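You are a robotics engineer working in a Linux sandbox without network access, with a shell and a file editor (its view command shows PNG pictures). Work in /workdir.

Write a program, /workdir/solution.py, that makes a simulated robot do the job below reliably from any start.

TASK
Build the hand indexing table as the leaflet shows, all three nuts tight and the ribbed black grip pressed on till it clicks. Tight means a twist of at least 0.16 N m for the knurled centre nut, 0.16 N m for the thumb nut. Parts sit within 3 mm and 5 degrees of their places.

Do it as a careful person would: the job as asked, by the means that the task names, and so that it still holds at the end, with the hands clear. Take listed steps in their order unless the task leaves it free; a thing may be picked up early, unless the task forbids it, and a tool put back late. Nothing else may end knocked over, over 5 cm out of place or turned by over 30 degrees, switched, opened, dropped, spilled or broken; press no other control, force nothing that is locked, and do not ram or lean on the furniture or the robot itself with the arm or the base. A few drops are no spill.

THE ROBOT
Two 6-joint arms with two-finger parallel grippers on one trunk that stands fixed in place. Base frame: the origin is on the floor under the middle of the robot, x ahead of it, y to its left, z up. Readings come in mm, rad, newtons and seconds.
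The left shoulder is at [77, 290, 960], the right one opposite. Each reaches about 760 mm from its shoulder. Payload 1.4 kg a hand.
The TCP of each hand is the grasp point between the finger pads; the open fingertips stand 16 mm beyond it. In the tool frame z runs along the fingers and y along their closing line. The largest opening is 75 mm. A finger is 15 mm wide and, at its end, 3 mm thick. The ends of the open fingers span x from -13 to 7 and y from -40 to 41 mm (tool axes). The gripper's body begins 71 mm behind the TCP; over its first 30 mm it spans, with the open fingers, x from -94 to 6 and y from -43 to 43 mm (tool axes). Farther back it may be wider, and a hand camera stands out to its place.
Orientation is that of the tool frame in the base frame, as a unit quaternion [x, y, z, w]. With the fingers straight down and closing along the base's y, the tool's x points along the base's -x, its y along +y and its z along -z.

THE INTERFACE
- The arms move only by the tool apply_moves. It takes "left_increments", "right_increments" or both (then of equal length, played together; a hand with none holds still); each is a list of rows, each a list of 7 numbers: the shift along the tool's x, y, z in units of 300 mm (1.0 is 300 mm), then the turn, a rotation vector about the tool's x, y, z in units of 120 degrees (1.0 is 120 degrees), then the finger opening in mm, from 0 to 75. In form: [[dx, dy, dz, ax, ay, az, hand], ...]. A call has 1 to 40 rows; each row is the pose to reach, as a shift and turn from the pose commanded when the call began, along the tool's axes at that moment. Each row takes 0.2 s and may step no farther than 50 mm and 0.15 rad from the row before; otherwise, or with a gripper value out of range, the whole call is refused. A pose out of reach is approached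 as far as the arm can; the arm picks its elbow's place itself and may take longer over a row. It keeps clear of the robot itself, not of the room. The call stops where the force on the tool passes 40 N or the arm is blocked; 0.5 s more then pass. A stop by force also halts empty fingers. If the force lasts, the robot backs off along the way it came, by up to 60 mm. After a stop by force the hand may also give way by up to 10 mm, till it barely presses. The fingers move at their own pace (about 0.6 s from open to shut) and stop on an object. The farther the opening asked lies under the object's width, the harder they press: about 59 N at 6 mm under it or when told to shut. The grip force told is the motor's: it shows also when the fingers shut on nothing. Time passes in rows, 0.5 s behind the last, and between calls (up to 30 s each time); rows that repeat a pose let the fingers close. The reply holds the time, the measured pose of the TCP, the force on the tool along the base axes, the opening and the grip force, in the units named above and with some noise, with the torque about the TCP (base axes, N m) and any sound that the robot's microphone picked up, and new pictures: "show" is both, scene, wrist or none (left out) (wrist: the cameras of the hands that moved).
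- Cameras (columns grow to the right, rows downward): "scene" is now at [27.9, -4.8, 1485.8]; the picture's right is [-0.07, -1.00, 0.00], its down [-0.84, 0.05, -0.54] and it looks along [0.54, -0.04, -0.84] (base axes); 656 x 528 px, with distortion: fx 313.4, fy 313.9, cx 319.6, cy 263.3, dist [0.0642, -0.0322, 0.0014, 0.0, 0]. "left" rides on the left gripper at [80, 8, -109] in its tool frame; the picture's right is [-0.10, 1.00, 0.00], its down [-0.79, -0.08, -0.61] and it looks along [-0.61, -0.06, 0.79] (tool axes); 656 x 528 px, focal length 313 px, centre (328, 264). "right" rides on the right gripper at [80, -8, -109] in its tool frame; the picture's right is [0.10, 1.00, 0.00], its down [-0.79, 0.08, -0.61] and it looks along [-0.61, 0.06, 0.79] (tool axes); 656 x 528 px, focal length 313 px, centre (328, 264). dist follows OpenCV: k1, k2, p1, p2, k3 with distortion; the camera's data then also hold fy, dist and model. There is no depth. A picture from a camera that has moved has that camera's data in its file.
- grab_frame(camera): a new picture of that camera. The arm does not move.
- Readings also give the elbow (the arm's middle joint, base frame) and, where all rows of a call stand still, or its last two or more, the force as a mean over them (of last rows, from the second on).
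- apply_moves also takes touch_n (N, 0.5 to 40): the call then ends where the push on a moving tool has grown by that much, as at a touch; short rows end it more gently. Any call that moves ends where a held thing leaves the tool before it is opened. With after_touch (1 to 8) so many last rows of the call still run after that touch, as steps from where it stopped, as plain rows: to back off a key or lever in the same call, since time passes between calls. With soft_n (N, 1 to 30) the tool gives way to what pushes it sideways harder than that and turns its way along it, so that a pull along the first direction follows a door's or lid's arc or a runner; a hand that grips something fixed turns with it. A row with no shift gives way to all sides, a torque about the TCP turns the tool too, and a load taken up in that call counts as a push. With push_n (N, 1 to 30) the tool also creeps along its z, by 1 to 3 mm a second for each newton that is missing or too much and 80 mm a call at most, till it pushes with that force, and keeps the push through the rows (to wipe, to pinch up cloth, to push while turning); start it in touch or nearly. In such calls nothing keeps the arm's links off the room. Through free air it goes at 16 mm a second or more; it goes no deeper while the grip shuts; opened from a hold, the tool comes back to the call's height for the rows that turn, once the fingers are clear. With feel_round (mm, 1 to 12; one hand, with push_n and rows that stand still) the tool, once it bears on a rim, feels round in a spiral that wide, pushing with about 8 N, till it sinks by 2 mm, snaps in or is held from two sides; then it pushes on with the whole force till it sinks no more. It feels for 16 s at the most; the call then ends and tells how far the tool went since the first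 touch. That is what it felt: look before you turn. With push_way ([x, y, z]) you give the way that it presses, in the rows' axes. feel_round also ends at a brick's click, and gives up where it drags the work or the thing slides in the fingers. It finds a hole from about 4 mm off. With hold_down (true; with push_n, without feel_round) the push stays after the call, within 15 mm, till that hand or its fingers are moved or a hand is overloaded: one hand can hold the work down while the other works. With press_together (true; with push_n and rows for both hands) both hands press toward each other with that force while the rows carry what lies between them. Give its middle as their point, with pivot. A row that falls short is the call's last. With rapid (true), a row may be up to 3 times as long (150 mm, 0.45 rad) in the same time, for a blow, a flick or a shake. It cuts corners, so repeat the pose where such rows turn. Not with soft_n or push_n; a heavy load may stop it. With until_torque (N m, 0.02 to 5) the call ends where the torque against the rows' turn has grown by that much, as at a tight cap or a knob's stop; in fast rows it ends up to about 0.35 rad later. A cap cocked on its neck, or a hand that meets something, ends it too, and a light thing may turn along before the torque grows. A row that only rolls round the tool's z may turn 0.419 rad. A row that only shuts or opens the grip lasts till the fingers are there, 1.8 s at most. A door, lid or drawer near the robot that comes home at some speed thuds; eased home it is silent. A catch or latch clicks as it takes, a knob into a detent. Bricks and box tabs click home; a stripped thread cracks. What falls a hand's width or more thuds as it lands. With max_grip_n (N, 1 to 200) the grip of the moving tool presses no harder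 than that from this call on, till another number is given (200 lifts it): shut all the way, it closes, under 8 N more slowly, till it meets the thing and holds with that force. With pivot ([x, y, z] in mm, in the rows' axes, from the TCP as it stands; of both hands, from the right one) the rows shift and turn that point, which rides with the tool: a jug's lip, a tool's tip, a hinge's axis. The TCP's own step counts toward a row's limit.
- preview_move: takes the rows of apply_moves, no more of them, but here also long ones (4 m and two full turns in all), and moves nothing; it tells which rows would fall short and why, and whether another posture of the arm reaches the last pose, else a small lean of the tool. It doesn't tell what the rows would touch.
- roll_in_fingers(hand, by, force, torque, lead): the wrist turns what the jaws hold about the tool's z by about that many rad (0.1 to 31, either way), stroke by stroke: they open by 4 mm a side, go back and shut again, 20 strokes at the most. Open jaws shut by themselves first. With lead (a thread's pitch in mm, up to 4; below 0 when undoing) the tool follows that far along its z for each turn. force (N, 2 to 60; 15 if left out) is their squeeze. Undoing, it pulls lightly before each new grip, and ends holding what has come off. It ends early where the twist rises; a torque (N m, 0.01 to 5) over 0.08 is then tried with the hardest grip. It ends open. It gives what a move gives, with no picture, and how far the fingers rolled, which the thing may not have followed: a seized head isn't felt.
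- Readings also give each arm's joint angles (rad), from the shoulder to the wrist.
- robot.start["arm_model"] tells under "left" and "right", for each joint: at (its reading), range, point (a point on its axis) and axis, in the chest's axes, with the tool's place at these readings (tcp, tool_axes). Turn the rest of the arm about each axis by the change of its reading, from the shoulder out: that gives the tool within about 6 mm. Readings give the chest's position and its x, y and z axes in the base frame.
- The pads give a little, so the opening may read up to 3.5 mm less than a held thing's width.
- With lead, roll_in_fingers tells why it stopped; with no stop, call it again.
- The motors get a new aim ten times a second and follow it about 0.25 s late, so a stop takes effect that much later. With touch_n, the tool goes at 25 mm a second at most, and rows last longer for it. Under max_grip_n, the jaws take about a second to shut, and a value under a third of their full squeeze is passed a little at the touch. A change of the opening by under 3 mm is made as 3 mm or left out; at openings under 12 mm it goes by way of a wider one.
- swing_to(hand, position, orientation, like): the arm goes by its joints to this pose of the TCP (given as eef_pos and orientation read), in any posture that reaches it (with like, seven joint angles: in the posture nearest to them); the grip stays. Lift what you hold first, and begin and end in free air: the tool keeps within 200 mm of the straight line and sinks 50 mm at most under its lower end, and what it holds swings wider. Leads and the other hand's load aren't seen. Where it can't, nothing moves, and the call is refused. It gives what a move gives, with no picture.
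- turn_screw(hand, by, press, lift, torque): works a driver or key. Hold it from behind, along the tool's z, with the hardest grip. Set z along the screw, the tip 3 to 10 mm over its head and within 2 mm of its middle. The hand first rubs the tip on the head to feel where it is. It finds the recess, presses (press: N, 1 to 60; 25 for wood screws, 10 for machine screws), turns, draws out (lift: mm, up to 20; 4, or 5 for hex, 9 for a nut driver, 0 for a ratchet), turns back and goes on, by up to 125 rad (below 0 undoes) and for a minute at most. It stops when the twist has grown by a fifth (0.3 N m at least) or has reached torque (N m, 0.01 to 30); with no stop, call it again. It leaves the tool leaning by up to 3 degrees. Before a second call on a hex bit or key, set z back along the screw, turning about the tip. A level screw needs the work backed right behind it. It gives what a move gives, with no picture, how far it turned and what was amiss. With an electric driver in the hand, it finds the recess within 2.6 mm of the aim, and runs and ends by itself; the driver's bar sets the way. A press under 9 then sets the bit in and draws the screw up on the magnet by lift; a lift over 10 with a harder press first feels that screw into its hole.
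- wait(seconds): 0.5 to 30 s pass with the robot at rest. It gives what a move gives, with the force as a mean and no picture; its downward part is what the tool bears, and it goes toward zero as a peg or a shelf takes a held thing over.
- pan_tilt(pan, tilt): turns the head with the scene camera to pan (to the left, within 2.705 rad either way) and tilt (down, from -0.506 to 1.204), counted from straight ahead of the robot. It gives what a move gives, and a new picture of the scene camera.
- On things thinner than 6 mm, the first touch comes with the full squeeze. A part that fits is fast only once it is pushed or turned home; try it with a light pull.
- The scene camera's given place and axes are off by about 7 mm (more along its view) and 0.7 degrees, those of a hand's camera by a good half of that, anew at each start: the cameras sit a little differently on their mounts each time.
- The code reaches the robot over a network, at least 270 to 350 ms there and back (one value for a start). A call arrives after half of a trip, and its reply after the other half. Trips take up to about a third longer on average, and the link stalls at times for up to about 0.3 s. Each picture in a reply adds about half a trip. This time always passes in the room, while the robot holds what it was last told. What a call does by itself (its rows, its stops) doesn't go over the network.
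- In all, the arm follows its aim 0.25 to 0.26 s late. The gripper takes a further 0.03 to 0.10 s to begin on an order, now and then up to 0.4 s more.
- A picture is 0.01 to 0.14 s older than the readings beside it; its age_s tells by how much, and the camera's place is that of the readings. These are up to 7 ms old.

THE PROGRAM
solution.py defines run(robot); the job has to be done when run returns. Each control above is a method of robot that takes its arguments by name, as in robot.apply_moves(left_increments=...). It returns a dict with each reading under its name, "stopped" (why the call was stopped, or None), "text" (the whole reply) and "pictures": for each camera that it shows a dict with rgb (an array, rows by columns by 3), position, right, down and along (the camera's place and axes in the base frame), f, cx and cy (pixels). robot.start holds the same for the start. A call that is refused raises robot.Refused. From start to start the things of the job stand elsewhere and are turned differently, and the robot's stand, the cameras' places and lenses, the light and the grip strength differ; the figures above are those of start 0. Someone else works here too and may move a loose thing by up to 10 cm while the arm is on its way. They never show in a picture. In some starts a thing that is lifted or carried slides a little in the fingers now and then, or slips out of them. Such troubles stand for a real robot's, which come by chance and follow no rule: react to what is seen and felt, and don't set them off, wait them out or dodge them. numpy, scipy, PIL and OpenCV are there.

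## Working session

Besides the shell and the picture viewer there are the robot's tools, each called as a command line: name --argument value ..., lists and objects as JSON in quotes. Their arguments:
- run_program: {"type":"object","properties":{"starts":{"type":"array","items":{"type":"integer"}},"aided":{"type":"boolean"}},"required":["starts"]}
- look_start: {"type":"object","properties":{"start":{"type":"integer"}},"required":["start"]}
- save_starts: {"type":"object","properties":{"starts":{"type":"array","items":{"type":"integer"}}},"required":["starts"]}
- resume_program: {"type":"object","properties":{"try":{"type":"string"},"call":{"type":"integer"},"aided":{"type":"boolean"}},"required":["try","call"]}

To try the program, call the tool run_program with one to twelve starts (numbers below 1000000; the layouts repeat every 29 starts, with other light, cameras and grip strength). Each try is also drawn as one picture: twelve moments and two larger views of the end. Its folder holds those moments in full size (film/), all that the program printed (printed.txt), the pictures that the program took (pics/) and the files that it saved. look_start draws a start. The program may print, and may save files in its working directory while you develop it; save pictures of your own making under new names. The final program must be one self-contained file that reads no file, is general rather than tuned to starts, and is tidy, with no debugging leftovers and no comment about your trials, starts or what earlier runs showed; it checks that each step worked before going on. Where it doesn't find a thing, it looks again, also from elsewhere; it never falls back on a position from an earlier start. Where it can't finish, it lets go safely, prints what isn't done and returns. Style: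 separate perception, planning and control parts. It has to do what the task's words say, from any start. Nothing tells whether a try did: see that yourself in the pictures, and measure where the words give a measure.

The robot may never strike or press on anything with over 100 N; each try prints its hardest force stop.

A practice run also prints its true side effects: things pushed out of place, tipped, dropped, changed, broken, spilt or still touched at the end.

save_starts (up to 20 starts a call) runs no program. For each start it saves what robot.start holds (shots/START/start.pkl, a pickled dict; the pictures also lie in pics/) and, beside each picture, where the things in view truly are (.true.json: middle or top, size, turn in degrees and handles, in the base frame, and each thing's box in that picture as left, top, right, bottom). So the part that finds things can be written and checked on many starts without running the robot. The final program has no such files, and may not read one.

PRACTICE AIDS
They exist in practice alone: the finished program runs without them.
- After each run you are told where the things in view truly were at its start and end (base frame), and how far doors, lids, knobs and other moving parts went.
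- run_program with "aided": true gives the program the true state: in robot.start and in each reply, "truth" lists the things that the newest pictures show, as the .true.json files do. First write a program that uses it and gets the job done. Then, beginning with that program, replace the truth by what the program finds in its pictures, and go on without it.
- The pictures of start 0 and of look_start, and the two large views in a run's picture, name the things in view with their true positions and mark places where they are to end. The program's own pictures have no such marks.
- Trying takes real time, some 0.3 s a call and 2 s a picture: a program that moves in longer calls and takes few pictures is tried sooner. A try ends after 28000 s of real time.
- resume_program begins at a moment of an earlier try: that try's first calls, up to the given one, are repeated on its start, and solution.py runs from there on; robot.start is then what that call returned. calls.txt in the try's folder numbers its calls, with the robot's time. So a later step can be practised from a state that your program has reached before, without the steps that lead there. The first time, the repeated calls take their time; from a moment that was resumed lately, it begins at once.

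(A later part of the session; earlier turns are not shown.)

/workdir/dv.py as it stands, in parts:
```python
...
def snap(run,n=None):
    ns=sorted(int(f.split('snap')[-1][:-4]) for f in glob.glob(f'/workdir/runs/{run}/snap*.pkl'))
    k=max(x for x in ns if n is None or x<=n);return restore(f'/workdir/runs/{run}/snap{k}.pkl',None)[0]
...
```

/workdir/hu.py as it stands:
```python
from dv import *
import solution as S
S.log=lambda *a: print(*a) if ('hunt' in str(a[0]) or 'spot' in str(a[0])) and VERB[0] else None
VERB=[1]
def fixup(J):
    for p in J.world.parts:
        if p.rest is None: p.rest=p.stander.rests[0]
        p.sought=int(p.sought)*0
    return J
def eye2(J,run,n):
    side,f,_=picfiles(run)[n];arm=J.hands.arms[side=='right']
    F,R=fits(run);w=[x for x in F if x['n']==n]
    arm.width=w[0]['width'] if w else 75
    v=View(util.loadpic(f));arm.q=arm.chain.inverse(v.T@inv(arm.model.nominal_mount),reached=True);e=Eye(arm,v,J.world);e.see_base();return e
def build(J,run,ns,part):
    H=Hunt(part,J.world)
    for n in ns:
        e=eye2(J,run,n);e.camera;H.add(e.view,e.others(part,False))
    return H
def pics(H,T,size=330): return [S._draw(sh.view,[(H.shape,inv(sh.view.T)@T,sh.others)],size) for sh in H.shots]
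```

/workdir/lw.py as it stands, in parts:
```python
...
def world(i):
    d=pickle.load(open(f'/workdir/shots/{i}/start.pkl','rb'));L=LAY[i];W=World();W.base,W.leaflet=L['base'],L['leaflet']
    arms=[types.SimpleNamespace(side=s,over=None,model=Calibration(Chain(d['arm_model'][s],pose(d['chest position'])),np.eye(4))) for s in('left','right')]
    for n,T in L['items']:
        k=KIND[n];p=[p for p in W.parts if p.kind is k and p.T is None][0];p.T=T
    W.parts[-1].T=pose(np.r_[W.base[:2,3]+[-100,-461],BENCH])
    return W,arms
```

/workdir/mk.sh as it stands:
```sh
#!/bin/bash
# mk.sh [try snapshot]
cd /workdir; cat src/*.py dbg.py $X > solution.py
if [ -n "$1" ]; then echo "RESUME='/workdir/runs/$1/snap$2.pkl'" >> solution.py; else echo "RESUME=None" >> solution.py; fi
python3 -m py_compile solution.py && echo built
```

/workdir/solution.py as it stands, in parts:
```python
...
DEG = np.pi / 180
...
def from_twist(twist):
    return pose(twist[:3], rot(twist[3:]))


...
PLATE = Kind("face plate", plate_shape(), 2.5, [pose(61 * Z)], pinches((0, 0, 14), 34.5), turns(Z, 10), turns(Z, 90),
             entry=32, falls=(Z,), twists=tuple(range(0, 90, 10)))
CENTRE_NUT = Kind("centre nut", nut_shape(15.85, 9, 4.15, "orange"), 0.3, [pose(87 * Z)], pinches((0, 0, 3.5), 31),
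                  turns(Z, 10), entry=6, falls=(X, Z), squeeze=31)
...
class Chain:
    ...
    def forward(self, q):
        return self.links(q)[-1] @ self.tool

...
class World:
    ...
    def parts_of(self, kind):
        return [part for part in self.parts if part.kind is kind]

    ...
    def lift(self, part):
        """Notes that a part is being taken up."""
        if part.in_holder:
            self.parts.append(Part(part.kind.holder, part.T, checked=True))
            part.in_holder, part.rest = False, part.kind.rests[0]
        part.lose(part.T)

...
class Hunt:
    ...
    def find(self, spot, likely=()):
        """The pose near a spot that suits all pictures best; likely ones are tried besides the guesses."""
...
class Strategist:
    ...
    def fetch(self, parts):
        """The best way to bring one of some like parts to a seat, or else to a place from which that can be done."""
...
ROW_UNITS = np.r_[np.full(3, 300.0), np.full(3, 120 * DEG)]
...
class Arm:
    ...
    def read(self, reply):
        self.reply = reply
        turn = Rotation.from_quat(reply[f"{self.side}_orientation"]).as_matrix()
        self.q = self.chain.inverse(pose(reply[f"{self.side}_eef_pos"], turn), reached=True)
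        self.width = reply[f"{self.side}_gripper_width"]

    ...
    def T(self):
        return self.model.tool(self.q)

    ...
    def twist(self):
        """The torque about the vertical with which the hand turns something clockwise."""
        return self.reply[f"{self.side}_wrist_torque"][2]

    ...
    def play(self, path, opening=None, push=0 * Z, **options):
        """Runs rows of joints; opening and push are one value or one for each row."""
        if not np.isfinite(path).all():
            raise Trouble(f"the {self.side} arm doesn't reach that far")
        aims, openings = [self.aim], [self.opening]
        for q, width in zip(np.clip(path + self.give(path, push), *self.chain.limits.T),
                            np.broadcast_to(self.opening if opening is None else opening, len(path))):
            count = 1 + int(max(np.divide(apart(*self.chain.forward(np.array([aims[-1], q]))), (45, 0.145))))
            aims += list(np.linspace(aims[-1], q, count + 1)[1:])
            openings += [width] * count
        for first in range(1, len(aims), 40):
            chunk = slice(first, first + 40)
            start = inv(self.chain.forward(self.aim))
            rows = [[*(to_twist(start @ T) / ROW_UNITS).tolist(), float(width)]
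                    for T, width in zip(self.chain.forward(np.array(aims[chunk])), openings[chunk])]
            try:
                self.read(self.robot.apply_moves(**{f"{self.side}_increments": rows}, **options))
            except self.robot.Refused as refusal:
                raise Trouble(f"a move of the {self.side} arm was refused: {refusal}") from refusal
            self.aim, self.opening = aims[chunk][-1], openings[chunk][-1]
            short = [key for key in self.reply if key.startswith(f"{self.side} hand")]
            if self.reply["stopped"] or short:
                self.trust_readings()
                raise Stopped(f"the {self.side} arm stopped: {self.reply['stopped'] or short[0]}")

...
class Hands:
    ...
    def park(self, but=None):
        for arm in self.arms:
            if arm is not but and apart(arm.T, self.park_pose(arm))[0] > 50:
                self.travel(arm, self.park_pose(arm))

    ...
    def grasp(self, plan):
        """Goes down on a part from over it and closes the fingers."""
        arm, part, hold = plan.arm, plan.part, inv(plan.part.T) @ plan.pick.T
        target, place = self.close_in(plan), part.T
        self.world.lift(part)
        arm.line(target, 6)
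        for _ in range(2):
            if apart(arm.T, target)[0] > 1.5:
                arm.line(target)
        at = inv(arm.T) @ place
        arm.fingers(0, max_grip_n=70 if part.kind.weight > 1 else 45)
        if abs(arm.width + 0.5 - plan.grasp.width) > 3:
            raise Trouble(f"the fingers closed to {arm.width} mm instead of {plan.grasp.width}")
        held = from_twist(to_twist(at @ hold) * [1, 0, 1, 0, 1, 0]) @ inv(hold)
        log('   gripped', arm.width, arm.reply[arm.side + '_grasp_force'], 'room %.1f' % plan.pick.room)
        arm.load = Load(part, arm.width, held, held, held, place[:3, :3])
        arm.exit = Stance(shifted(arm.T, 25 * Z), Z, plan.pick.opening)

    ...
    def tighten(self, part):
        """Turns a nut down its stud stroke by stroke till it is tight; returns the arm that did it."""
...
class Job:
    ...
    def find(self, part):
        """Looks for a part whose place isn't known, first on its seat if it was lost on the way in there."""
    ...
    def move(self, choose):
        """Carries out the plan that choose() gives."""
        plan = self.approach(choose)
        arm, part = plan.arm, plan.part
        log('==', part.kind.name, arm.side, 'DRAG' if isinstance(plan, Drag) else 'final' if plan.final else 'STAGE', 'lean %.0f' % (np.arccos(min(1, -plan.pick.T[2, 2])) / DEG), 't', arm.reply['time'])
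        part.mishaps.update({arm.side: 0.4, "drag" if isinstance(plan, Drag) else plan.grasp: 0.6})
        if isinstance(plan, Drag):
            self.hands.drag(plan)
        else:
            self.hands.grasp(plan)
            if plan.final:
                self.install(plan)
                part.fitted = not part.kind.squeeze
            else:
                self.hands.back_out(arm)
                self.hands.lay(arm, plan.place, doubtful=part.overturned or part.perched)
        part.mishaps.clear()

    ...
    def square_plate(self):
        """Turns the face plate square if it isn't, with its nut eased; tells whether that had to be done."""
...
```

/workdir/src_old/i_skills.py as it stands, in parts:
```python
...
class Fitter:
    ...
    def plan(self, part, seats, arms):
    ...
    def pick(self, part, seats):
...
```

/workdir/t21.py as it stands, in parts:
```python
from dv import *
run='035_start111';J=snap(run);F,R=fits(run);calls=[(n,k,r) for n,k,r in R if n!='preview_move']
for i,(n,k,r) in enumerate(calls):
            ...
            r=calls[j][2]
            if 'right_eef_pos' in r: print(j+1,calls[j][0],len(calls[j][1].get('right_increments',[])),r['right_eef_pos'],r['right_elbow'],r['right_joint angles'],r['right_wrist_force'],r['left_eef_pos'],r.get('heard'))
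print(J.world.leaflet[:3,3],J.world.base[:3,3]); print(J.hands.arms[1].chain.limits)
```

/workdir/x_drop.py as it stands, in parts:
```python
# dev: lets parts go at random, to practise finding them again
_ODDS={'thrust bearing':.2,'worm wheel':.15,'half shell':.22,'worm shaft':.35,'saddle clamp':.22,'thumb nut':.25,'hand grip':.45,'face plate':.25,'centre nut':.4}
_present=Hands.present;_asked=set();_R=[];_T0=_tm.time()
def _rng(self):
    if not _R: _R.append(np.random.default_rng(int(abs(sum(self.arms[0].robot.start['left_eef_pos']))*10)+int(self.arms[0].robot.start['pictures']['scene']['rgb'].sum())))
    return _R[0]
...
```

```bash
cd /workdir; export OMP_NUM_THREADS=1 OPENBLAS_NUM_THREADS=1; X=x_drop.py ./mk.sh; python3 -m pyflakes solution.py 2>&1 | head; cat > t28.py <<'E'
from hu import *
S.log=lambda *a: print(*a) if not str(a[0]).startswith('see_') else None
def show(plan):
    if plan is None: return print('PLAN none')
    print('PLAN',type(plan).__name__,plan.part.kind.name,plan.arm.side,'lean %.0f'%(np.arccos(-plan.pick.T[2,2])/DEG),'room %.1f'%plan.pick.room,getattr(plan,'final',''),plan.by.round(0) if hasattr(plan,'by') else (plan.goal[:3,3].round(0),plan.goal[2,:3].round(1)))
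for run,sn,name,ns in (('035_start111',200,'worm shaft',[204,242,238]),('035_start100',439,'hand grip',[442,442,442]),('035_start110',134,'half shell',None)):
    J=fixup(snap(run,sn));part=[p for p in J.world.parts if p.kind.name==name and not p.fitted][0]
    if ns:
        J.world.lift(part);it=iter(ns*9);J.hands.look_at=lambda *a:eye2(J,run,next(it));J.find(part)
    t=time.process_time();show(J.hands.strategist.fetch([part]));print('%.0fs'%(time.process_time()-t))
# a robot that does as it is told
class Fake:
    Refused=KeyError
    def __init__(s,J): s.J=J;s.n=0
    def apply_moves(s,**k):
        arm=s.J.hands.arms['right_increments' in k];row=k[arm.side+'_increments'][-1];T=arm.chain.forward(arm.aim)@from_twist(np.array(row[:6])*ROW_UNITS);s.n+='max_grip_n' in k
        return {arm.side+'_orientation':Rotation.from_matrix(T[:3,:3]).as_quat(),arm.side+'_eef_pos':T[:3,3],arm.side+'_gripper_width':row[6] or s.w,'stopped':None,arm.side+'_wrist_torque':[0,0,.3*(s.n>5)],arm.side+'_grasp_force':0}
run='035_start103';J=fixup(snap(run));r=Fake(J);e=eye2(J,run,522)
for a in J.hands.arms: a.robot=r
J.hands.look=lambda arm:e
plate,nut=J.world.parts_of(PLATE)[0],J.world.parts_of(CENTRE_NUT)[0];r.w=33
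print(J.square_plate(),nut.fitted);r.w=31;J.hands.tighten(nut);J.hands.park()
E
python3 t28.py
```

```text
built
python3.13: No module named pyflakes
   spot 0.38 [556. -61. 754.]
   hunt [556. -61. 754.] 48 [([318.94, 0.76], [0.52, 0.47, 0.54]), ([202.93, 0.55], [0.39, 0.39, 0.39]), ([179.09, 0.52], [0.37, 0.35, 0.33])]
   FOUND worm shaft 0.76 [547. -58. 765.] down [-0. -0. -1.] perched tilt 57
PLAN Transfer worm shaft left lean 57 room 6.0 True (array([457., 124., 777.]), array([-0.5,  0. ,  0.9]))
0s
   spot 0.94 [ 326. -184.  755.]
   spot 0.39 [ 337. -326.  772.]
   hunt [ 326. -184.  755.] 52 [([593.29, 0.69], [0.69, 0.69, 0.69]), ([592.36, 0.69], [0.69, 0.69, 0.69]), ([309.78, 0.73], [0.72, 0.73, 0.72])]
   FOUND hand grip 0.69 [ 324. -184.  758.] down [0. 1. 0.] perched tilt 1
PLAN Transfer hand grip right lean 39 room 5.0 False (array([372., -60., 761.]), array([ 0. , -0.1,  1. ]))
0s
PLAN Transfer half shell right lean 20 room 4.5 False (array([375.,  70., 753.]), array([-1.,  0.,  0.]))
3s
  travel left 1 off 2.3
   plate turned 18.7
   stroke left 25
  travel left 1 off 2.0
  settle l err [-0.  0. -0.] extra weight 0.00 w 41.0
   turn 0.0 lag [ 0. -0.  0. -0. -0.  0.] w 33 0
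   stroke left 27
  travel left 1 off 1.9
  settle l err [-0.  0. -0.] extra weight 0.00 w 44.5
   turn 0.0 lag [ 0. -0.  0. -0.  0.  0.] w 33 0
True False
   stroke left 25
  travel left 1 off 1.9
  settle l err [-0.  0. -0.] extra weight 0.00 w 41.0
   turn 0.0 lag [ 0. -0.  0. -0. -0.  0.] w 31 0
   height -1.9 sag 0.0
   turn 0.0 lag [ 0. -0.  0. -0. -0.  0.] w 31 0
   height -0.8 sag 1.1
   turn 0.0 lag [ 0. -0.  0. -0. -0.  0.] w 31 0
   height -0.3 sag 1.6
   turn 0.3 lag [ 0. -0.  0. -0. -0.  0.] w 31 0
   twists [0.3]
  travel left 1 off 2.8
```

run_program --starts '[112,113,114,115,116,117,118,119,120,121,122,123]'

```text
start 112: the program ran to its end; ended at 1885 s after 679 calls; force stops 0; side effects: none; picture: runs/036_start112/film.png
truly, at the start (base frame, mm): thrust bearing middle [600.0, 248.0, 748.0], turned 142.0 degrees; worm wheel middle [477.0, 260.0, 755.0], turned -122.0 degrees; slotted face plate middle [605.0, 376.0, 753.0], turned 180.0 degrees; worm shaft middle [650.0, 11.0, 760.0], turned -12.0 degrees; half shell middle [380.0, 261.0, 748.0], turned 90.0 degrees; saddle clamp middle [490.0, -35.0, 748.0], turned -75.0 degrees; half shell middle [399.0, 109.0, 748.0], turned -77.0 degrees; saddle clamp middle [344.0, 79.0, 748.0], turned 8.0 degrees; thumb nut middle [463.0, -142.0, 747.0], turned 134.0 degrees; thumb nut middle [348.0, 173.0, 747.0], turned -77.0 degrees; knurled centre nut middle [456.0, 132.0, 747.0], turned -16.0 degrees; ribbed hand grip middle [558.0, -151.0, 764.0], turned -97.0 degrees; brown sample mailer left front ear middle [365.0, -513.0, 741.0], turned to -0.0 degrees (shut 90.0, open 0.0); brown sample mailer left inner wall middle [450.0, -437.0, 741.0], turned to 0.0 degrees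 (shut 90.0, open 0.0); sample gear middle [455.0, -338.0, 749.0], turned -90.0 degrees; brown sample mailer left wall top middle [450.0, -470.0, 741.0], turned to 0.0 degrees (shut 90.0, open 0.0)
truly, at the end (base frame, mm): worm wheel middle [555.0, 123.0, 786.0], turned -134.0 degrees; slotted face plate middle [555.0, 123.0, 814.0], turned -179.0 degrees; worm shaft middle [511.0, 114.0, 777.0], turned 180.0 degrees; half shell middle [512.0, 167.0, 769.0], turned 90.0 degrees; saddle clamp middle [511.0, 79.0, 785.0], turned -90.0 degrees; half shell middle [511.0, 79.0, 769.0], turned -90.0 degrees; saddle clamp middle [512.0, 167.0, 785.0], turned 89.0 degrees; thumb nut middle [494.0, 167.0, 800.0], turned -71.0 degrees; thumb nut middle [494.0, 79.0, 800.0], turned 90.0 degrees; knurled centre nut middle [555.0, 123.0, 834.0], turned 11.0 degrees; ribbed hand grip middle [511.0, 51.0, 777.0], turned 0.0 degrees; brown sample mailer left front ear middle [365.0, -513.0, 741.0], turned to -0.0 degrees (shut 90.0, open 0.0); brown sample mailer left inner wall middle [450.0, -437.0, 741.0], turned to 0.0 degrees (shut 90.0, open 0.0); brown sample mailer left wall top middle [450.0, -470.0, 741.0], turned to 0.0 degrees (shut 90.0, open 0.0); sample gear middle [455.0, -338.0, 749.0], turned -90.0 degrees; brown sample mailer left outer wall middle [450.0, -504.0, 741.0], turned to -0.0 degrees (shut 90.0, open 0.0)
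truly, parts that move: brown sample mailer left front ear turns from 90 (shut) to 0 (open) degrees: -0 at the start, -0 to -0 on the way, -0 at the end; brown sample mailer left inner wall turns from 90 (shut) to 0 (open) degrees: 0 at the start, 0 to 0 on the way, 0 at the end; brown sample mailer left wall top turns from 90 (shut) to 0 (open) degrees: 0 at the start, 0 to 0 on the way, 0 at the end; brown sample mailer left outer wall turns from 90 (shut) to 0 (open) degrees: -0 at the start, -0 to -0 on the way, -0 at the end
thrust bearing: let go on purpose
half shell: let go on purpose
half shell: let go on purpose
saddle clamp: let go on purpose
thumb nut: let go on purpose
centre nut: let go on purpose
The table is built.

start 113: the program ran to its end; ended at 1803 s after 648 calls; force stops 0; side effects: none; picture: runs/036_start113/film.png
truly, at the start (base frame, mm): thrust bearing middle [292.0, 191.0, 748.0], turned 147.0 degrees; worm wheel middle [267.0, 297.0, 755.0], turned 156.0 degrees; slotted face plate middle [449.0, 282.0, 753.0], turned 156.0 degrees; worm shaft middle [524.0, 10.0, 760.0], turned -14.0 degrees; half shell middle [304.0, -1.0, 748.0], turned -158.0 degrees; saddle clamp middle [233.0, -172.0, 748.0], turned 43.0 degrees; half shell middle [568.0, -233.0, 748.0], turned -100.0 degrees; saddle clamp middle [535.0, 178.0, 748.0], turned -13.0 degrees; thumb nut middle [419.0, 100.0, 747.0], turned -157.0 degrees; thumb nut middle [314.0, -115.0, 747.0], turned -32.0 degrees; knurled centre nut middle [236.0, 86.0, 747.0], turned 142.0 degrees; ribbed hand grip middle [382.0, -32.0, 764.0], turned -125.0 degrees; knob holder middle [382.0, -33.0, 744.0], turned -125.0 degrees; sample gear middle [355.0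, -288.0, 749.0], turned -90.0 degrees; worm holder middle [527.0, 20.0, 751.0], turned -107.0 degrees; brown sample mailer left inner wall middle [350.0, -387.0, 741.0], turned to 0.0 degrees (shut 90.0, open 0.0)
truly, at the end (base frame, mm): slotted face plate middle [455.0, 173.0, 814.0], turned -180.0 degrees; worm shaft middle [411.0, 164.0, 777.0], turned -180.0 degrees; half shell middle [411.0, 217.0, 769.0], turned -90.0 degrees; saddle clamp middle [411.0, 217.0, 785.0], turned 90.0 degrees; half shell middle [411.0, 129.0, 769.0], turned -90.0 degrees; saddle clamp middle [411.0, 129.0, 785.0], turned -90.0 degrees; thumb nut middle [394.0, 129.0, 800.0], turned -66.0 degrees; thumb nut middle [394.0, 217.0, 800.0], turned 40.0 degrees; knurled centre nut middle [455.0, 173.0, 834.0], turned 112.0 degrees; ribbed hand grip middle [411.0, 101.0, 777.0], turned 0.0 degrees; brown sample mailer left front ear middle [264.0, -463.0, 741.0], turned to -0.0 degrees (shut 90.0, open 0.0); brown sample mailer left wall top middle [350.0, -420.0, 741.0], turned to 0.0 degrees (shut 90.0, open 0.0); brown sample mailer left outer wall middle [350.0, -454.0, 741.0], turned to -0.0 degrees (shut 90.0, open 0.0); brown sample mailer left inner wall middle [350.0, -387.0, 741.0], turned to 0.0 degrees (shut 90.0, open 0.0); brown sample mailer front wall middle [263.0, -583.0, 741.0], turned to 0.0 degrees (shut 90.0, open 0.0); sample gear middle [355.0, -288.0, 749.0], turned -90.0 degrees
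truly, parts that move: brown sample mailer left inner wall turns from 90 (shut) to 0 (open) degrees: 0 at the start, 0 to 0 on the way, 0 at the end; brown sample mailer left front ear turns from 90 (shut) to 0 (open) degrees: -0 at the start, -0 to -0 on the way, -0 at the end; brown sample mailer left outer wall turns from 90 (shut) to 0 (open) degrees: -0 at the start, -0 to -0 on the way, -0 at the end; brown sample mailer left wall top turns from 90 (shut) to 0 (open) degrees: 0 at the start, 0 to 0 on the way, 0 at the end; brown sample mailer left lid wing turns from 90 (shut) to 0 (open) degrees: 0 at the start, 0 to 0 on the way, 0 at the end; brown sample mailer front wall turns from 90 (shut) to 0 (open) degrees: 0 at the start, 0 to 0 on the way, 0 at the end
worm wheel: let go on purpose
saddle clamp: it isn't where it was
thumb nut: the fingers closed to 0.0 mm instead of 24
hand grip: let go on purpose
centre nut: let go on purpose
centre nut: the fingers closed to 0.0 mm instead of 31
The table is built.

start 114: the program ran to its end; ended at 1619 s after 585 calls; force stops 0; side effects: none; picture: runs/036_start114/film.png
truly, at the start (base frame, mm): thrust bearing middle [573.0, 116.0, 748.0], turned 101.0 degrees; worm wheel middle [389.0, 263.0, 755.0], turned -143.0 degrees; slotted face plate middle [569.0, 210.0, 753.0], turned 178.0 degrees; worm shaft middle [555.0, -179.0, 760.0], turned -6.0 degrees; half shell middle [406.0, 34.0, 748.0], turned -49.0 degrees; saddle clamp middle [442.0, -127.0, 748.0], turned -72.0 degrees; half shell middle [312.0, -306.0, 748.0], turned 115.0 degrees; saddle clamp middle [359.0, 103.0, 748.0], turned -32.0 degrees; thumb nut middle [400.0, -31.0, 747.0], turned -60.0 degrees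; thumb nut middle [600.0, -311.0, 747.0], turned 15.0 degrees; knurled centre nut middle [350.0, -76.0, 747.0], turned -100.0 degrees; ribbed hand grip middle [424.0, -312.0, 764.0], turned -71.0 degrees; knob holder middle [425.0, -313.0, 744.0], turned -71.0 degrees; sample gear middle [405.0, -438.0, 749.0], turned -90.0 degrees; worm holder middle [556.0, -169.0, 751.0], turned -99.0 degrees; brown sample mailer left inner wall middle [400.0, -537.0, 741.0], turned to 0.0 degrees (shut 90.0, open 0.0)
truly, at the end (base frame, mm): thrust bearing middle [505.0, 23.0, 762.0], turned 131.0 degrees; worm wheel middle [505.0, 23.0, 786.0], turned 77.0 degrees; slotted face plate middle [505.0, 23.0, 814.0], turned -180.0 degrees; worm shaft middle [461.0, 14.0, 777.0], turned 0.0 degrees; half shell middle [461.0, -21.0, 769.0], turned -90.0 degrees; saddle clamp middle [462.0, -21.0, 785.0], turned -90.0 degrees; half shell middle [462.0, 67.0, 769.0], turned -90.0 degrees; saddle clamp middle [405.0, 206.0, 747.0], turned -97.0 degrees; thumb nut middle [444.0, 67.0, 800.0], turned 55.0 degrees; thumb nut middle [444.0, -21.0, 800.0], turned 179.0 degrees; knurled centre nut middle [505.0, 23.0, 834.0], turned -157.0 degrees; ribbed hand grip middle [461.0, -49.0, 777.0], turned 180.0 degrees; sample gear middle [405.0, -438.0, 749.0], turned -90.0 degrees; brown sample mailer left inner wall middle [400.0, -537.0, 741.0], turned to 0.0 degrees (shut 90.0, open 0.0); knob holder middle [425.0, -313.0, 744.0], turned -71.0 degrees; brown sample mailer left wall top middle [400.0, -570.0, 741.0], turned to 0.0 degrees (shut 90.0, open 0.0)
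truly, parts that move: brown sample mailer left inner wall turns from 90 (shut) to 0 (open) degrees: 0 at the start, 0 to 0 on the way, 0 at the end; brown sample mailer left front ear turns from 90 (shut) to 0 (open) degrees: -0 at the start, -0 to -0 on the way, -0 at the end; brown sample mailer left wall top turns from 90 (shut) to 0 (open) degrees: 0 at the start, 0 to 0 on the way, 0 at the end
saddle clamp: let go on purpose
hand grip: let go on purpose
centre nut: let go on purpose
The table is built.

start 115: the program ran to its end; ended at 3221 s after 991 calls; force stops 0; side effects: wt nut on the floor; picture: runs/036_start115/film.png
truly, at the start (base frame, mm): thrust bearing middle [280.0, 88.0, 748.0], turned 145.0 degrees; worm wheel middle [313.0, 218.0, 755.0], turned -147.0 degrees; slotted face plate middle [487.0, 221.0, 753.0], turned -76.0 degrees; worm shaft middle [594.0, -226.0, 760.0], turned -32.0 degrees; half shell middle [372.0, 81.0, 748.0], turned 26.0 degrees; saddle clamp middle [336.0, -350.0, 748.0], turned -11.0 degrees; half shell middle [246.0, -177.0, 748.0], turned -25.0 degrees; saddle clamp middle [385.0, -130.0, 748.0], turned -178.0 degrees; thumb nut middle [454.0, -209.0, 747.0], turned -68.0 degrees; thumb nut middle [371.0, -217.0, 747.0], turned 66.0 degrees; knurled centre nut middle [244.0, -42.0, 747.0], turned -175.0 degrees; ribbed hand grip middle [562.0, -349.0, 764.0], turned -123.0 degrees; sample gear middle [355.0, -488.0, 749.0], turned -90.0 degrees; knob holder middle [562.0, -350.0, 744.0], turned -123.0 degrees; worm holder middle [600.0, -218.0, 751.0], turned -125.0 degrees; brown sample mailer left inner wall middle [350.0, -587.0, 741.0], turned to 0.0 degrees (shut 90.0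, open 0.0)
truly, at the end (base frame, mm): thrust bearing middle [455.0, -27.0, 762.0], turned 113.0 degrees; worm wheel middle [455.0, -27.0, 786.0], turned 2.0 degrees; slotted face plate middle [455.0, -27.0, 814.0], turned 0.0 degrees; worm shaft middle [411.0, -36.0, 777.0], turned -180.0 degrees; half shell middle [411.0, 17.0, 769.0], turned 90.0 degrees; saddle clamp middle [411.0, 17.0, 785.0], turned 91.0 degrees; saddle clamp middle [411.0, -71.0, 785.0], turned 91.0 degrees; thumb nut middle [394.0, 17.0, 800.0], turned 97.0 degrees; thumb nut middle [394.0, -71.0, 800.0], turned -146.0 degrees; ribbed hand grip middle [412.0, -99.0, 777.0], turned 0.0 degrees; sample gear middle [355.0, -488.0, 749.0], turned -90.0 degrees; brown sample mailer left inner wall middle [350.0, -587.0, 741.0], turned to 0.0 degrees (shut 90.0, open 0.0); brown sample mailer left wall top middle [350.0, -620.0, 741.0], turned to 0.0 degrees (shut 90.0, open 0.0); brown sample mailer left front ear middle [265.0, -663.0, 741.0], turned to -0.0 degrees (shut 90.0, open 0.0); brown sample mailer left outer wall middle [350.0, -654.0, 741.0], turned to -0.0 degrees (shut 90.0, open 0.0); brown sample mailer left back ear middle [436.0, -663.0, 741.0], turned to 0.0 degrees (shut 90.0, open 0.0)
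truly, parts that move: brown sample mailer left inner wall turns from 90 (shut) to 0 (open) degrees: 0 at the start, 0 to 0 on the way, 0 at the end; brown sample mailer left wall top turns from 90 (shut) to 0 (open) degrees: 0 at the start, 0 to 0 on the way, 0 at the end; brown sample mailer left outer wall turns from 90 (shut) to 0 (open) degrees: -0 at the start, -0 to -0 on the way, -0 at the end; brown sample mailer left front ear turns from 90 (shut) to 0 (open) degrees: -0 at the start, -0 to -0 on the way, -0 at the end; brown sample mailer left back ear turns from 90 (shut) to 0 (open) degrees: 0 at the start, 0 to 0 on the way, 0 at the end; brown sample mailer front wall turns from 90 (shut) to 0 (open) degrees: 0 at the start, 0 to 0 on the way, 0 at the end
thrust bearing: the left arm stopped: stopped in row 7 (left hand): the held thing left the tool; the commanded pose is now the measured one
thumb nut: let go on purpose
hand grip: let go on purpose
centre nut: let go on purpose
centre nut: the centre nut isn't to be found
centre nut: the centre nut isn't to be found
centre nut: it is gone
centre nut: it is gone
centre nut: it is gone
centre nut: it is gone
centre nut: it is gone
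centre nut: it is gone
centre nut: it is gone
centre nut: given up
Not fitted: centre nut

start 116: the program ran to its end; ended at 1196 s after 403 calls; force stops 0; side effects: none; picture: runs/036_start116/film.png
truly, at the start (base frame, mm): thrust bearing middle [450.0, 317.0, 748.0], turned -53.0 degrees; worm wheel middle [450.0, -99.0, 755.0], turned -153.0 degrees; slotted face plate middle [532.0, 151.0, 753.0], turned -3.0 degrees; worm shaft middle [628.0, -136.0, 760.0], turned 20.0 degrees; half shell middle [614.0, 158.0, 748.0], turned -32.0 degrees; saddle clamp middle [526.0, -264.0, 748.0], turned 113.0 degrees; half shell middle [420.0, -339.0, 748.0], turned -113.0 degrees; saddle clamp middle [645.0, -9.0, 748.0], turned 142.0 degrees; thumb nut middle [375.0, -48.0, 747.0], turned 79.0 degrees; thumb nut middle [426.0, 50.0, 747.0], turned -36.0 degrees; knurled centre nut middle [333.0, 77.0, 747.0], turned -59.0 degrees; ribbed hand grip middle [404.0, -246.0, 764.0], turned -108.0 degrees; knob holder middle [404.0, -247.0, 744.0], turned -108.0 degrees; sample gear middle [455.0, -438.0, 749.0], turned -90.0 degrees; worm holder middle [625.0, -126.0, 751.0], turned -72.0 degrees
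truly, at the end (base frame, mm): thrust bearing middle [555.0, 23.0, 762.0], turned -83.0 degrees; worm wheel middle [555.0, 23.0, 786.0], turned -158.0 degrees; slotted face plate middle [532.0, 151.0, 753.0], turned -3.0 degrees; worm shaft middle [628.0, -136.0, 760.0], turned 20.0 degrees; half shell middle [512.0, -21.0, 769.0], turned -90.0 degrees; saddle clamp middle [526.0, -264.0, 748.0], turned 113.0 degrees; half shell middle [419.0, -338.0, 748.0], turned -156.0 degrees; saddle clamp middle [405.0, 148.0, 748.0], turned 149.0 degrees; thumb nut middle [375.0, -48.0, 747.0], turned 79.0 degrees; thumb nut middle [426.0, 50.0, 747.0], turned -36.0 degrees; knurled centre nut middle [333.0, 77.0, 747.0], turned -59.0 degrees; ribbed hand grip middle [404.0, -246.0, 764.0], turned -108.0 degrees; sample gear middle [455.0, -438.0, 749.0], turned -90.0 degrees; brown sample mailer left front ear middle [364.0, -613.0, 741.0], turned to -0.0 degrees (shut 90.0, open 0.0); knob holder middle [404.0, -247.0, 744.0], turned -108.0 degrees; brown sample mailer left inner wall middle [450.0, -537.0, 741.0], turned to 0.0 degrees (shut 90.0, open 0.0)
truly, parts that move: brown sample mailer left front ear turns from 90 (shut) to 0 (open) degrees: -0 at the start, -0 to -0 on the way, -0 at the end; brown sample mailer left inner wall turns from 90 (shut) to 0 (open) degrees: 0 at the start, 0 to 0 on the way, 0 at the end; brown sample mailer left wall top turns from 90 (shut) to 0 (open) degrees: 0 at the start, 0 to 0 on the way, 0 at the end; brown sample mailer left outer wall turns from 90 (shut) to 0 (open) degrees: -0 at the start, -0 to -0 on the way, -0 at the end
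worm wheel: let go on purpose
half shell: let go on purpose
half shell: the right arm stopped: stopped in row 5 (right hand): the held thing left the tool; the commanded pose is now the measured one
half shell: the half shell isn't to be found
half shell: the half shell isn't to be found
half shell: it is gone
half shell: it is gone
half shell: it is gone
half shell: it is gone
half shell: it is gone
half shell: it is gone
half shell: given up
Not fitted: half shell, worm shaft, saddle clamp, saddle clamp, thumb nut, thumb nut, hand grip, face plate, centre nut

start 117: the program ran to its end; ended at 1117 s after 370 calls; force stops 0; side effects: none; picture: runs/036_start117/film.png
truly, at the start (base frame, mm): thrust bearing middle [374.0, 125.0, 748.0], turned -33.0 degrees; worm wheel middle [278.0, -12.0, 755.0], turned -58.0 degrees; slotted face plate middle [362.0, 237.0, 753.0], turned -163.0 degrees; worm shaft middle [429.0, -204.0, 760.0], turned -2.0 degrees; half shell middle [348.0, -231.0, 748.0], turned 173.0 degrees; saddle clamp middle [536.0, 77.0, 748.0], turned 54.0 degrees; half shell middle [532.0, 136.0, 748.0], turned 7.0 degrees; saddle clamp middle [631.0, -267.0, 748.0], turned -96.0 degrees; thumb nut middle [312.0, -367.0, 747.0], turned 25.0 degrees; thumb nut middle [525.0, -50.0, 747.0], turned 118.0 degrees; knurled centre nut middle [296.0, -191.0, 747.0], turned 86.0 degrees; ribbed hand grip middle [416.0, -331.0, 764.0], turned -110.0 degrees; worm holder middle [429.0, -194.0, 751.0], turned -95.0 degrees; knob holder middle [416.0, -332.0, 744.0], turned -110.0 degrees
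truly, at the end (base frame, mm): thrust bearing middle [455.0, -27.0, 762.0], turned 18.0 degrees; worm wheel middle [455.0, -27.0, 786.0], turned -9.0 degrees; slotted face plate middle [362.0, 237.0, 753.0], turned -163.0 degrees; worm shaft middle [428.0, -198.0, 760.0], turned -7.0 degrees; half shell middle [411.0, -71.0, 769.0], turned 90.0 degrees; saddle clamp middle [536.0, 77.0, 748.0], turned 54.0 degrees; half shell middle [411.0, 17.0, 769.0], turned 90.0 degrees; saddle clamp middle [631.0, -267.0, 748.0], turned -96.0 degrees; thumb nut middle [312.0, -367.0, 747.0], turned 25.0 degrees; thumb nut middle [287.0, 97.0, 747.0], turned -178.0 degrees; knurled centre nut middle [296.0, -191.0, 747.0], turned 86.0 degrees; ribbed hand grip middle [416.0, -331.0, 764.0], turned -110.0 degrees; sample gear middle [355.0, -488.0, 749.0], turned -90.0 degrees; brown sample mailer left inner wall middle [350.0, -587.0, 741.0], turned to 0.0 degrees (shut 90.0, open 0.0); knob holder middle [416.0, -332.0, 744.0], turned -110.0 degrees; brown sample mailer left wall top middle [350.0, -620.0, 741.0], turned to 0.0 degrees (shut 90.0, open 0.0)
truly, parts that move: brown sample mailer left inner wall turns from 90 (shut) to 0 (open) degrees: 0 at the start, 0 to 0 on the way, 0 at the end; brown sample mailer left wall top turns from 90 (shut) to 0 (open) degrees: 0 at the start, 0 to 0 on the way, 0 at the end; brown sample mailer left front ear turns from 90 (shut) to 0 (open) degrees: -0 at the start, -0 to -0 on the way, -0 at the end; brown sample mailer left outer wall turns from 90 (shut) to 0 (open) degrees: -0 at the start, -0 to -0 on the way, -0 at the end
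half shell: let go on purpose
worm shaft: let go on purpose
worm shaft: the worm shaft isn't to be found
worm shaft: the worm shaft isn't to be found
worm shaft: it is gone
worm shaft: it is gone
worm shaft: it is gone
worm shaft: it is gone
worm shaft: it is gone
worm shaft: it is gone
worm shaft: it is gone
worm shaft: given up
Not fitted: worm shaft, saddle clamp, saddle clamp, thumb nut, thumb nut, hand grip, face plate, centre nut

start 118: the program ran to its end; ended at 1536 s after 568 calls; force stops 0; side effects: none; picture: runs/036_start118/film.png
truly, at the start (base frame, mm): thrust bearing middle [322.0, 98.0, 748.0], turned 166.0 degrees; worm wheel middle [466.0, 272.0, 755.0], turned -34.0 degrees; slotted face plate middle [531.0, 394.0, 753.0], turned -162.0 degrees; worm shaft middle [449.0, -6.0, 760.0], turned 4.0 degrees; half shell middle [593.0, 33.0, 748.0], turned -178.0 degrees; saddle clamp middle [558.0, -90.0, 748.0], turned 172.0 degrees; half shell middle [332.0, -183.0, 748.0], turned 87.0 degrees; saddle clamp middle [340.0, 237.0, 748.0], turned -140.0 degrees; thumb nut middle [323.0, -110.0, 747.0], turned -38.0 degrees; thumb nut middle [538.0, 173.0, 747.0], turned -80.0 degrees; knurled centre nut middle [365.0, 387.0, 747.0], turned 20.0 degrees; ribbed hand grip middle [502.0, -192.0, 764.0], turned -78.0 degrees; worm holder middle [449.0, 4.0, 751.0], turned -89.0 degrees; knob holder middle [503.0, -193.0, 744.0], turned -78.0 degrees; sample gear middle [355.0, -338.0, 749.0], turned -90.0 degrees; hand table leaflet middle [741.0, 146.0, 873.0], turned -84.0 degrees
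truly, at the end (base frame, mm): worm wheel middle [455.0, 123.0, 786.0], turned -49.0 degrees; slotted face plate middle [531.0, 394.0, 753.0], turned -162.0 degrees; worm shaft middle [390.0, -9.0, 750.0], turned 50.0 degrees; half shell middle [411.0, 167.0, 769.0], turned 90.0 degrees; saddle clamp middle [411.0, 167.0, 785.0], turned -90.0 degrees; half shell middle [411.0, 79.0, 769.0], turned 90.0 degrees; saddle clamp middle [412.0, 79.0, 785.0], turned 90.0 degrees; thumb nut middle [394.0, 79.0, 800.0], turned 87.0 degrees; thumb nut middle [394.0, 167.0, 800.0], turned 46.0 degrees; knurled centre nut middle [365.0, 387.0, 747.0], turned 20.0 degrees; ribbed hand grip middle [407.0, 41.0, 751.0], turned 51.0 degrees; brown sample mailer left front ear middle [264.0, -513.0, 741.0], turned to -0.0 degrees (shut 90.0, open 0.0); brown sample mailer left inner wall middle [350.0, -437.0, 741.0], turned to 0.0 degrees (shut 90.0, open 0.0); brown sample mailer left wall top middle [350.0, -470.0, 741.0], turned to 0.0 degrees (shut 90.0, open 0.0); brown sample mailer left outer wall middle [350.0, -504.0, 741.0], turned to -0.0 degrees (shut 90.0, open 0.0); sample gear middle [355.0, -338.0, 749.0], turned -90.0 degrees
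truly, parts that move: brown sample mailer left front ear turns from 90 (shut) to 0 (open) degrees: -0 at the start, -0 to -0 on the way, -0 at the end; brown sample mailer left inner wall turns from 90 (shut) to 0 (open) degrees: 0 at the start, 0 to 0 on the way, 0 at the end; brown sample mailer left wall top turns from 90 (shut) to 0 (open) degrees: 0 at the start, 0 to 0 on the way, 0 at the end; brown sample mailer left outer wall turns from 90 (shut) to 0 (open) degrees: -0 at the start, -0 to -0 on the way, -0 at the end
thrust bearing: let go on purpose
worm shaft: let go on purpose
saddle clamp: let go on purpose
thumb nut: the fingers closed to 0.2 mm instead of 24
thumb nut: the fingers closed to 0.0 mm instead of 24
hand grip: the right hand is held off its way
hand grip: there is no room to turn it
hand grip: there is no room to turn it
hand grip: there is no room to turn it
hand grip: there is no room to turn it
hand grip: there is no room to turn it
hand grip: there is no room to turn it
hand grip: there is no room to turn it
hand grip: there is no room to turn it
hand grip: there is no room to turn it
hand grip: given up
Not fitted: hand grip, face plate, centre nut

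start 119: the program ran to its end; ended at 1717 s after 617 calls; force stops 0; side effects: none; picture: runs/036_start119/film.png
truly, at the start (base frame, mm): thrust bearing middle [381.0, 408.0, 748.0], turned 166.0 degrees; worm wheel middle [290.0, 348.0, 755.0], turned 17.0 degrees; slotted face plate middle [515.0, 369.0, 753.0], turned -77.0 degrees; worm shaft middle [577.0, 8.0, 760.0], turned 0.0 degrees; half shell middle [251.0, -103.0, 748.0], turned 118.0 degrees; saddle clamp middle [351.0, 245.0, 748.0], turned 74.0 degrees; half shell middle [378.0, -204.0, 748.0], turned 101.0 degrees; saddle clamp middle [285.0, 135.0, 748.0], turned -34.0 degrees; thumb nut middle [546.0, -95.0, 747.0], turned 89.0 degrees; thumb nut middle [256.0, 56.0, 747.0], turned 81.0 degrees; knurled centre nut middle [439.0, 40.0, 747.0], turned 153.0 degrees; ribbed hand grip middle [469.0, -88.0, 764.0], turned -53.0 degrees; knob holder middle [470.0, -88.0, 744.0], turned -53.0 degrees; sample gear middle [355.0, -338.0, 749.0], turned -90.0 degrees; worm holder middle [577.0, 18.0, 751.0], turned -93.0 degrees
truly, at the end (base frame, mm): thrust bearing middle [455.0, 123.0, 762.0], turned -43.0 degrees; worm wheel middle [455.0, 123.0, 786.0], turned -1.0 degrees; slotted face plate middle [455.0, 123.0, 814.0], turned -91.0 degrees; worm shaft middle [411.0, 114.0, 777.0], turned -180.0 degrees; half shell middle [411.0, 167.0, 769.0], turned -90.0 degrees; saddle clamp middle [368.0, 231.0, 748.0], turned 77.0 degrees; half shell middle [411.0, 79.0, 769.0], turned 90.0 degrees; saddle clamp middle [346.0, 129.0, 747.0], turned -25.0 degrees; thumb nut middle [394.0, 79.0, 800.0], turned -95.0 degrees; thumb nut middle [394.0, 167.0, 800.0],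 turned -94.0 degrees; knurled centre nut middle [455.0, 123.0, 834.0], turned 133.0 degrees; ribbed hand grip middle [411.0, 51.0, 777.0], turned -180.0 degrees; brown sample mailer left front ear middle [264.0, -513.0, 741.0], turned to -0.0 degrees (shut 90.0, open 0.0); brown sample mailer left inner wall middle [350.0, -437.0, 741.0], turned to 0.0 degrees (shut 90.0, open 0.0); brown sample mailer left wall top middle [350.0, -470.0, 741.0], turned to 0.0 degrees (shut 90.0, open 0.0); sample gear middle [355.0, -338.0, 749.0], turned -90.0 degrees
truly, parts that move: brown sample mailer left inner wall turns from 90 (shut) to 0 (open) degrees: 0 at the start, 0 to 0 on the way, 0 at the end; brown sample mailer left wall top turns from 90 (shut) to 0 (open) degrees: 0 at the start, 0 to 0 on the way, 0 at the end; brown sample mailer left outer wall turns from 90 (shut) to 0 (open) degrees: -0 at the start, -0 to -0 on the way, -0 at the end; brown sample mailer left front ear turns from 90 (shut) to 0 (open) degrees: -0 at the start, -0 to -0 on the way, -0 at the end
worm shaft: let go on purpose
saddle clamp: let go on purpose
saddle clamp: let go on purpose
hand grip: let go on purpose
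centre nut: let go on purpose
The table is built.

start 120: the program ran to its end; ended at 2639 s after 933 calls; force stops 0; side effects: none; picture: runs/036_start120/film.png
truly, at the start (base frame, mm): thrust bearing middle [640.0, 121.0, 748.0], turned 72.0 degrees; worm wheel middle [331.0, 130.0, 755.0], turned 137.0 degrees; slotted face plate middle [478.0, 300.0, 753.0], turned -57.0 degrees; worm shaft middle [634.0, -93.0, 760.0], turned 27.0 degrees; half shell middle [657.0, -269.0, 748.0], turned 8.0 degrees; saddle clamp middle [455.0, 15.0, 748.0], turned 71.0 degrees; half shell middle [472.0, -59.0, 748.0], turned -17.0 degrees; saddle clamp middle [587.0, 223.0, 748.0], turned 77.0 degrees; thumb nut middle [546.0, -144.0, 747.0], turned 108.0 degrees; thumb nut middle [545.0, -231.0, 747.0], turned -158.0 degrees; knurled centre nut middle [346.0, 286.0, 747.0], turned -35.0 degrees; ribbed hand grip middle [442.0, -193.0, 764.0], turned -73.0 degrees; brown sample mailer left front ear middle [365.0, -513.0, 741.0], turned to -0.0 degrees (shut 90.0, open 0.0); brown sample mailer front wall middle [364.0, -633.0, 741.0], turned to 0.0 degrees (shut 90.0, open 0.0); brown sample mailer left wall top middle [450.0, -470.0, 741.0], turned to 0.0 degrees (shut 90.0, open 0.0); brown sample mailer left outer wall middle [450.0, -504.0, 741.0], turned to -0.0 degrees (shut 90.0, open 0.0)
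truly, at the end (base frame, mm): worm wheel middle [555.0, 123.0, 786.0], turned -99.0 degrees; slotted face plate middle [555.0, 123.0, 814.0], turned 0.0 degrees; worm shaft middle [512.0, 114.0, 777.0], turned 1.0 degrees; half shell middle [512.0, 79.0, 769.0], turned 90.0 degrees; saddle clamp middle [511.0, 167.0, 785.0], turned -90.0 degrees; half shell middle [512.0, 167.0, 769.0], turned 90.0 degrees; saddle clamp middle [511.0, 79.0, 785.0], turned 90.0 degrees; thumb nut middle [494.0, 167.0, 800.0], turned 47.0 degrees; thumb nut middle [494.0, 79.0, 800.0], turned -11.0 degrees; knurled centre nut middle [555.0, 123.0, 834.0], turned -138.0 degrees; ribbed hand grip middle [512.0, 51.0, 777.0], turned 0.0 degrees; brown sample mailer left front ear middle [365.0, -513.0, 741.0], turned to -0.0 degrees (shut 90.0, open 0.0); brown sample mailer left inner wall middle [450.0, -437.0, 741.0], turned to 0.0 degrees (shut 90.0, open 0.0); brown sample mailer left wall top middle [450.0, -470.0, 741.0], turned to 0.0 degrees (shut 90.0, open 0.0); brown sample mailer left outer wall middle [450.0, -504.0, 741.0], turned to -0.0 degrees (shut 90.0, open 0.0); sample gear middle [455.0, -338.0, 749.0], turned -90.0 degrees
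truly, parts that move: brown sample mailer left front ear turns from 90 (shut) to 0 (open) degrees: -0 at the start, -0 to -0 on the way, -0 at the end; brown sample mailer front wall turns from 90 (shut) to 0 (open) degrees: 0 at the start, 0 to 0 on the way, 0 at the end; brown sample mailer left wall top turns from 90 (shut) to 0 (open) degrees: 0 at the start, 0 to 0 on the way, 0 at the end; brown sample mailer left outer wall turns from 90 (shut) to 0 (open) degrees: -0 at the start, -0 to -0 on the way, -0 at the end; brown sample mailer left inner wall turns from 90 (shut) to 0 (open) degrees: 0 at the start, 0 to 0 on the way, 0 at the end; brown sample mailer left lid wing turns from 90 (shut) to 0 (open) degrees: 0 at the start, 0 to 0 on the way, 0 at the end
half shell: the right arm stopped: stopped in row 8 (right hand): the held thing left the tool; the commanded pose is now the measured one
half shell: let go on purpose
thumb nut: let go on purpose
thumb nut: it doesn't lie as it did a moment ago
thumb nut: the fingers closed to 0.2 mm instead of 24
thumb nut: the fingers closed to 0.0 mm instead of 24
thumb nut: the fingers closed to 0.0 mm instead of 24
thumb nut: the fingers closed to 0.0 mm instead of 24
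hand grip: let go on purpose
face plate: the left arm stopped: stopped in row 6 (left hand): the held thing left the tool; the commanded pose is now the measured one
centre nut: the left arm stopped: stopped in row 4 (left hand): the held thing left the tool; the commanded pose is now the measured one
centre nut: the fingers closed to 0.0 mm instead of 31
The table is built.

start 121: the program ran to its end; ended at 1710 s after 642 calls; force stops 0; side effects: none; picture: runs/036_start121/film.png
truly, at the start (base frame, mm): thrust bearing middle [329.0, 490.0, 748.0], turned -179.0 degrees; worm wheel middle [430.0, 498.0, 755.0], turned -122.0 degrees; slotted face plate middle [486.0, 348.0, 753.0], turned -84.0 degrees; worm shaft middle [546.0, 12.0, 760.0], turned 13.0 degrees; half shell middle [314.0, 112.0, 748.0], turned 49.0 degrees; saddle clamp middle [286.0, -19.0, 748.0], turned 113.0 degrees; half shell middle [564.0, 151.0, 748.0], turned -93.0 degrees; saddle clamp middle [451.0, 257.0, 748.0], turned 35.0 degrees; thumb nut middle [277.0, -192.0, 747.0], turned -128.0 degrees; thumb nut middle [364.0, 24.0, 747.0], turned 98.0 degrees; knurled centre nut middle [277.0, 273.0, 747.0], turned -169.0 degrees; ribbed hand grip middle [426.0, -52.0, 764.0], turned -83.0 degrees; knob holder middle [426.0, -53.0, 744.0], turned -83.0 degrees; worm holder middle [544.0, 22.0, 751.0], turned -79.0 degrees; sample gear middle [355.0, -288.0, 749.0], turned -90.0 degrees
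truly, at the end (base frame, mm): slotted face plate middle [455.0, 173.0, 814.0], turned -90.0 degrees; worm shaft middle [411.0, 163.0, 777.0], turned -180.0 degrees; half shell middle [411.0, 217.0, 769.0], turned 90.0 degrees; saddle clamp middle [429.0, 23.0, 748.0], turned -53.0 degrees; half shell middle [411.0, 129.0, 769.0], turned 90.0 degrees; saddle clamp middle [411.0, 217.0, 785.0], turned 90.0 degrees; thumb nut middle [394.0, 129.0, 800.0], turned -53.0 degrees; thumb nut middle [394.0, 217.0, 800.0], turned -105.0 degrees; knurled centre nut middle [455.0, 173.0, 834.0], turned 142.0 degrees; ribbed hand grip middle [411.0, 100.0, 777.0], turned 0.0 degrees; brown sample mailer left front ear middle [264.0, -463.0, 741.0], turned to -0.0 degrees (shut 90.0, open 0.0); brown sample mailer left outer wall middle [350.0, -454.0, 741.0], turned to -0.0 degrees (shut 90.0, open 0.0); brown sample mailer left wall top middle [350.0, -420.0, 741.0], turned to 0.0 degrees (shut 90.0, open 0.0); brown sample mailer left inner wall middle [350.0, -387.0, 741.0], turned to 0.0 degrees (shut 90.0, open 0.0); brown sample mailer front wall middle [263.0, -583.0, 741.0], turned to 0.0 degrees (shut 90.0, open 0.0); sample gear middle [355.0, -288.0, 749.0], turned -90.0 degrees
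truly, parts that move: brown sample mailer left inner wall turns from 90 (shut) to 0 (open) degrees: 0 at the start, 0 to 0 on the way, 0 at the end; brown sample mailer front wall turns from 90 (shut) to 0 (open) degrees: 0 at the start, 0 to 0 on the way, 0 at the end; brown sample mailer left front ear turns from 90 (shut) to 0 (open) degrees: -0 at the start, -0 to -0 on the way, -0 at the end; brown sample mailer left outer wall turns from 90 (shut) to 0 (open) degrees: -0 at the start, -0 to -0 on the way, -0 at the end; brown sample mailer left wall top turns from 90 (shut) to 0 (open) degrees: 0 at the start, 0 to 0 on the way, 0 at the end
half shell: let go on purpose
worm shaft: let go on purpose
saddle clamp: the left arm stopped: stopped in row 9 (left hand): the held thing left the tool; the commanded pose is now the measured one
centre nut: the fingers closed to 0.0 mm instead of 31
centre nut: the fingers closed to 0.0 mm instead of 31
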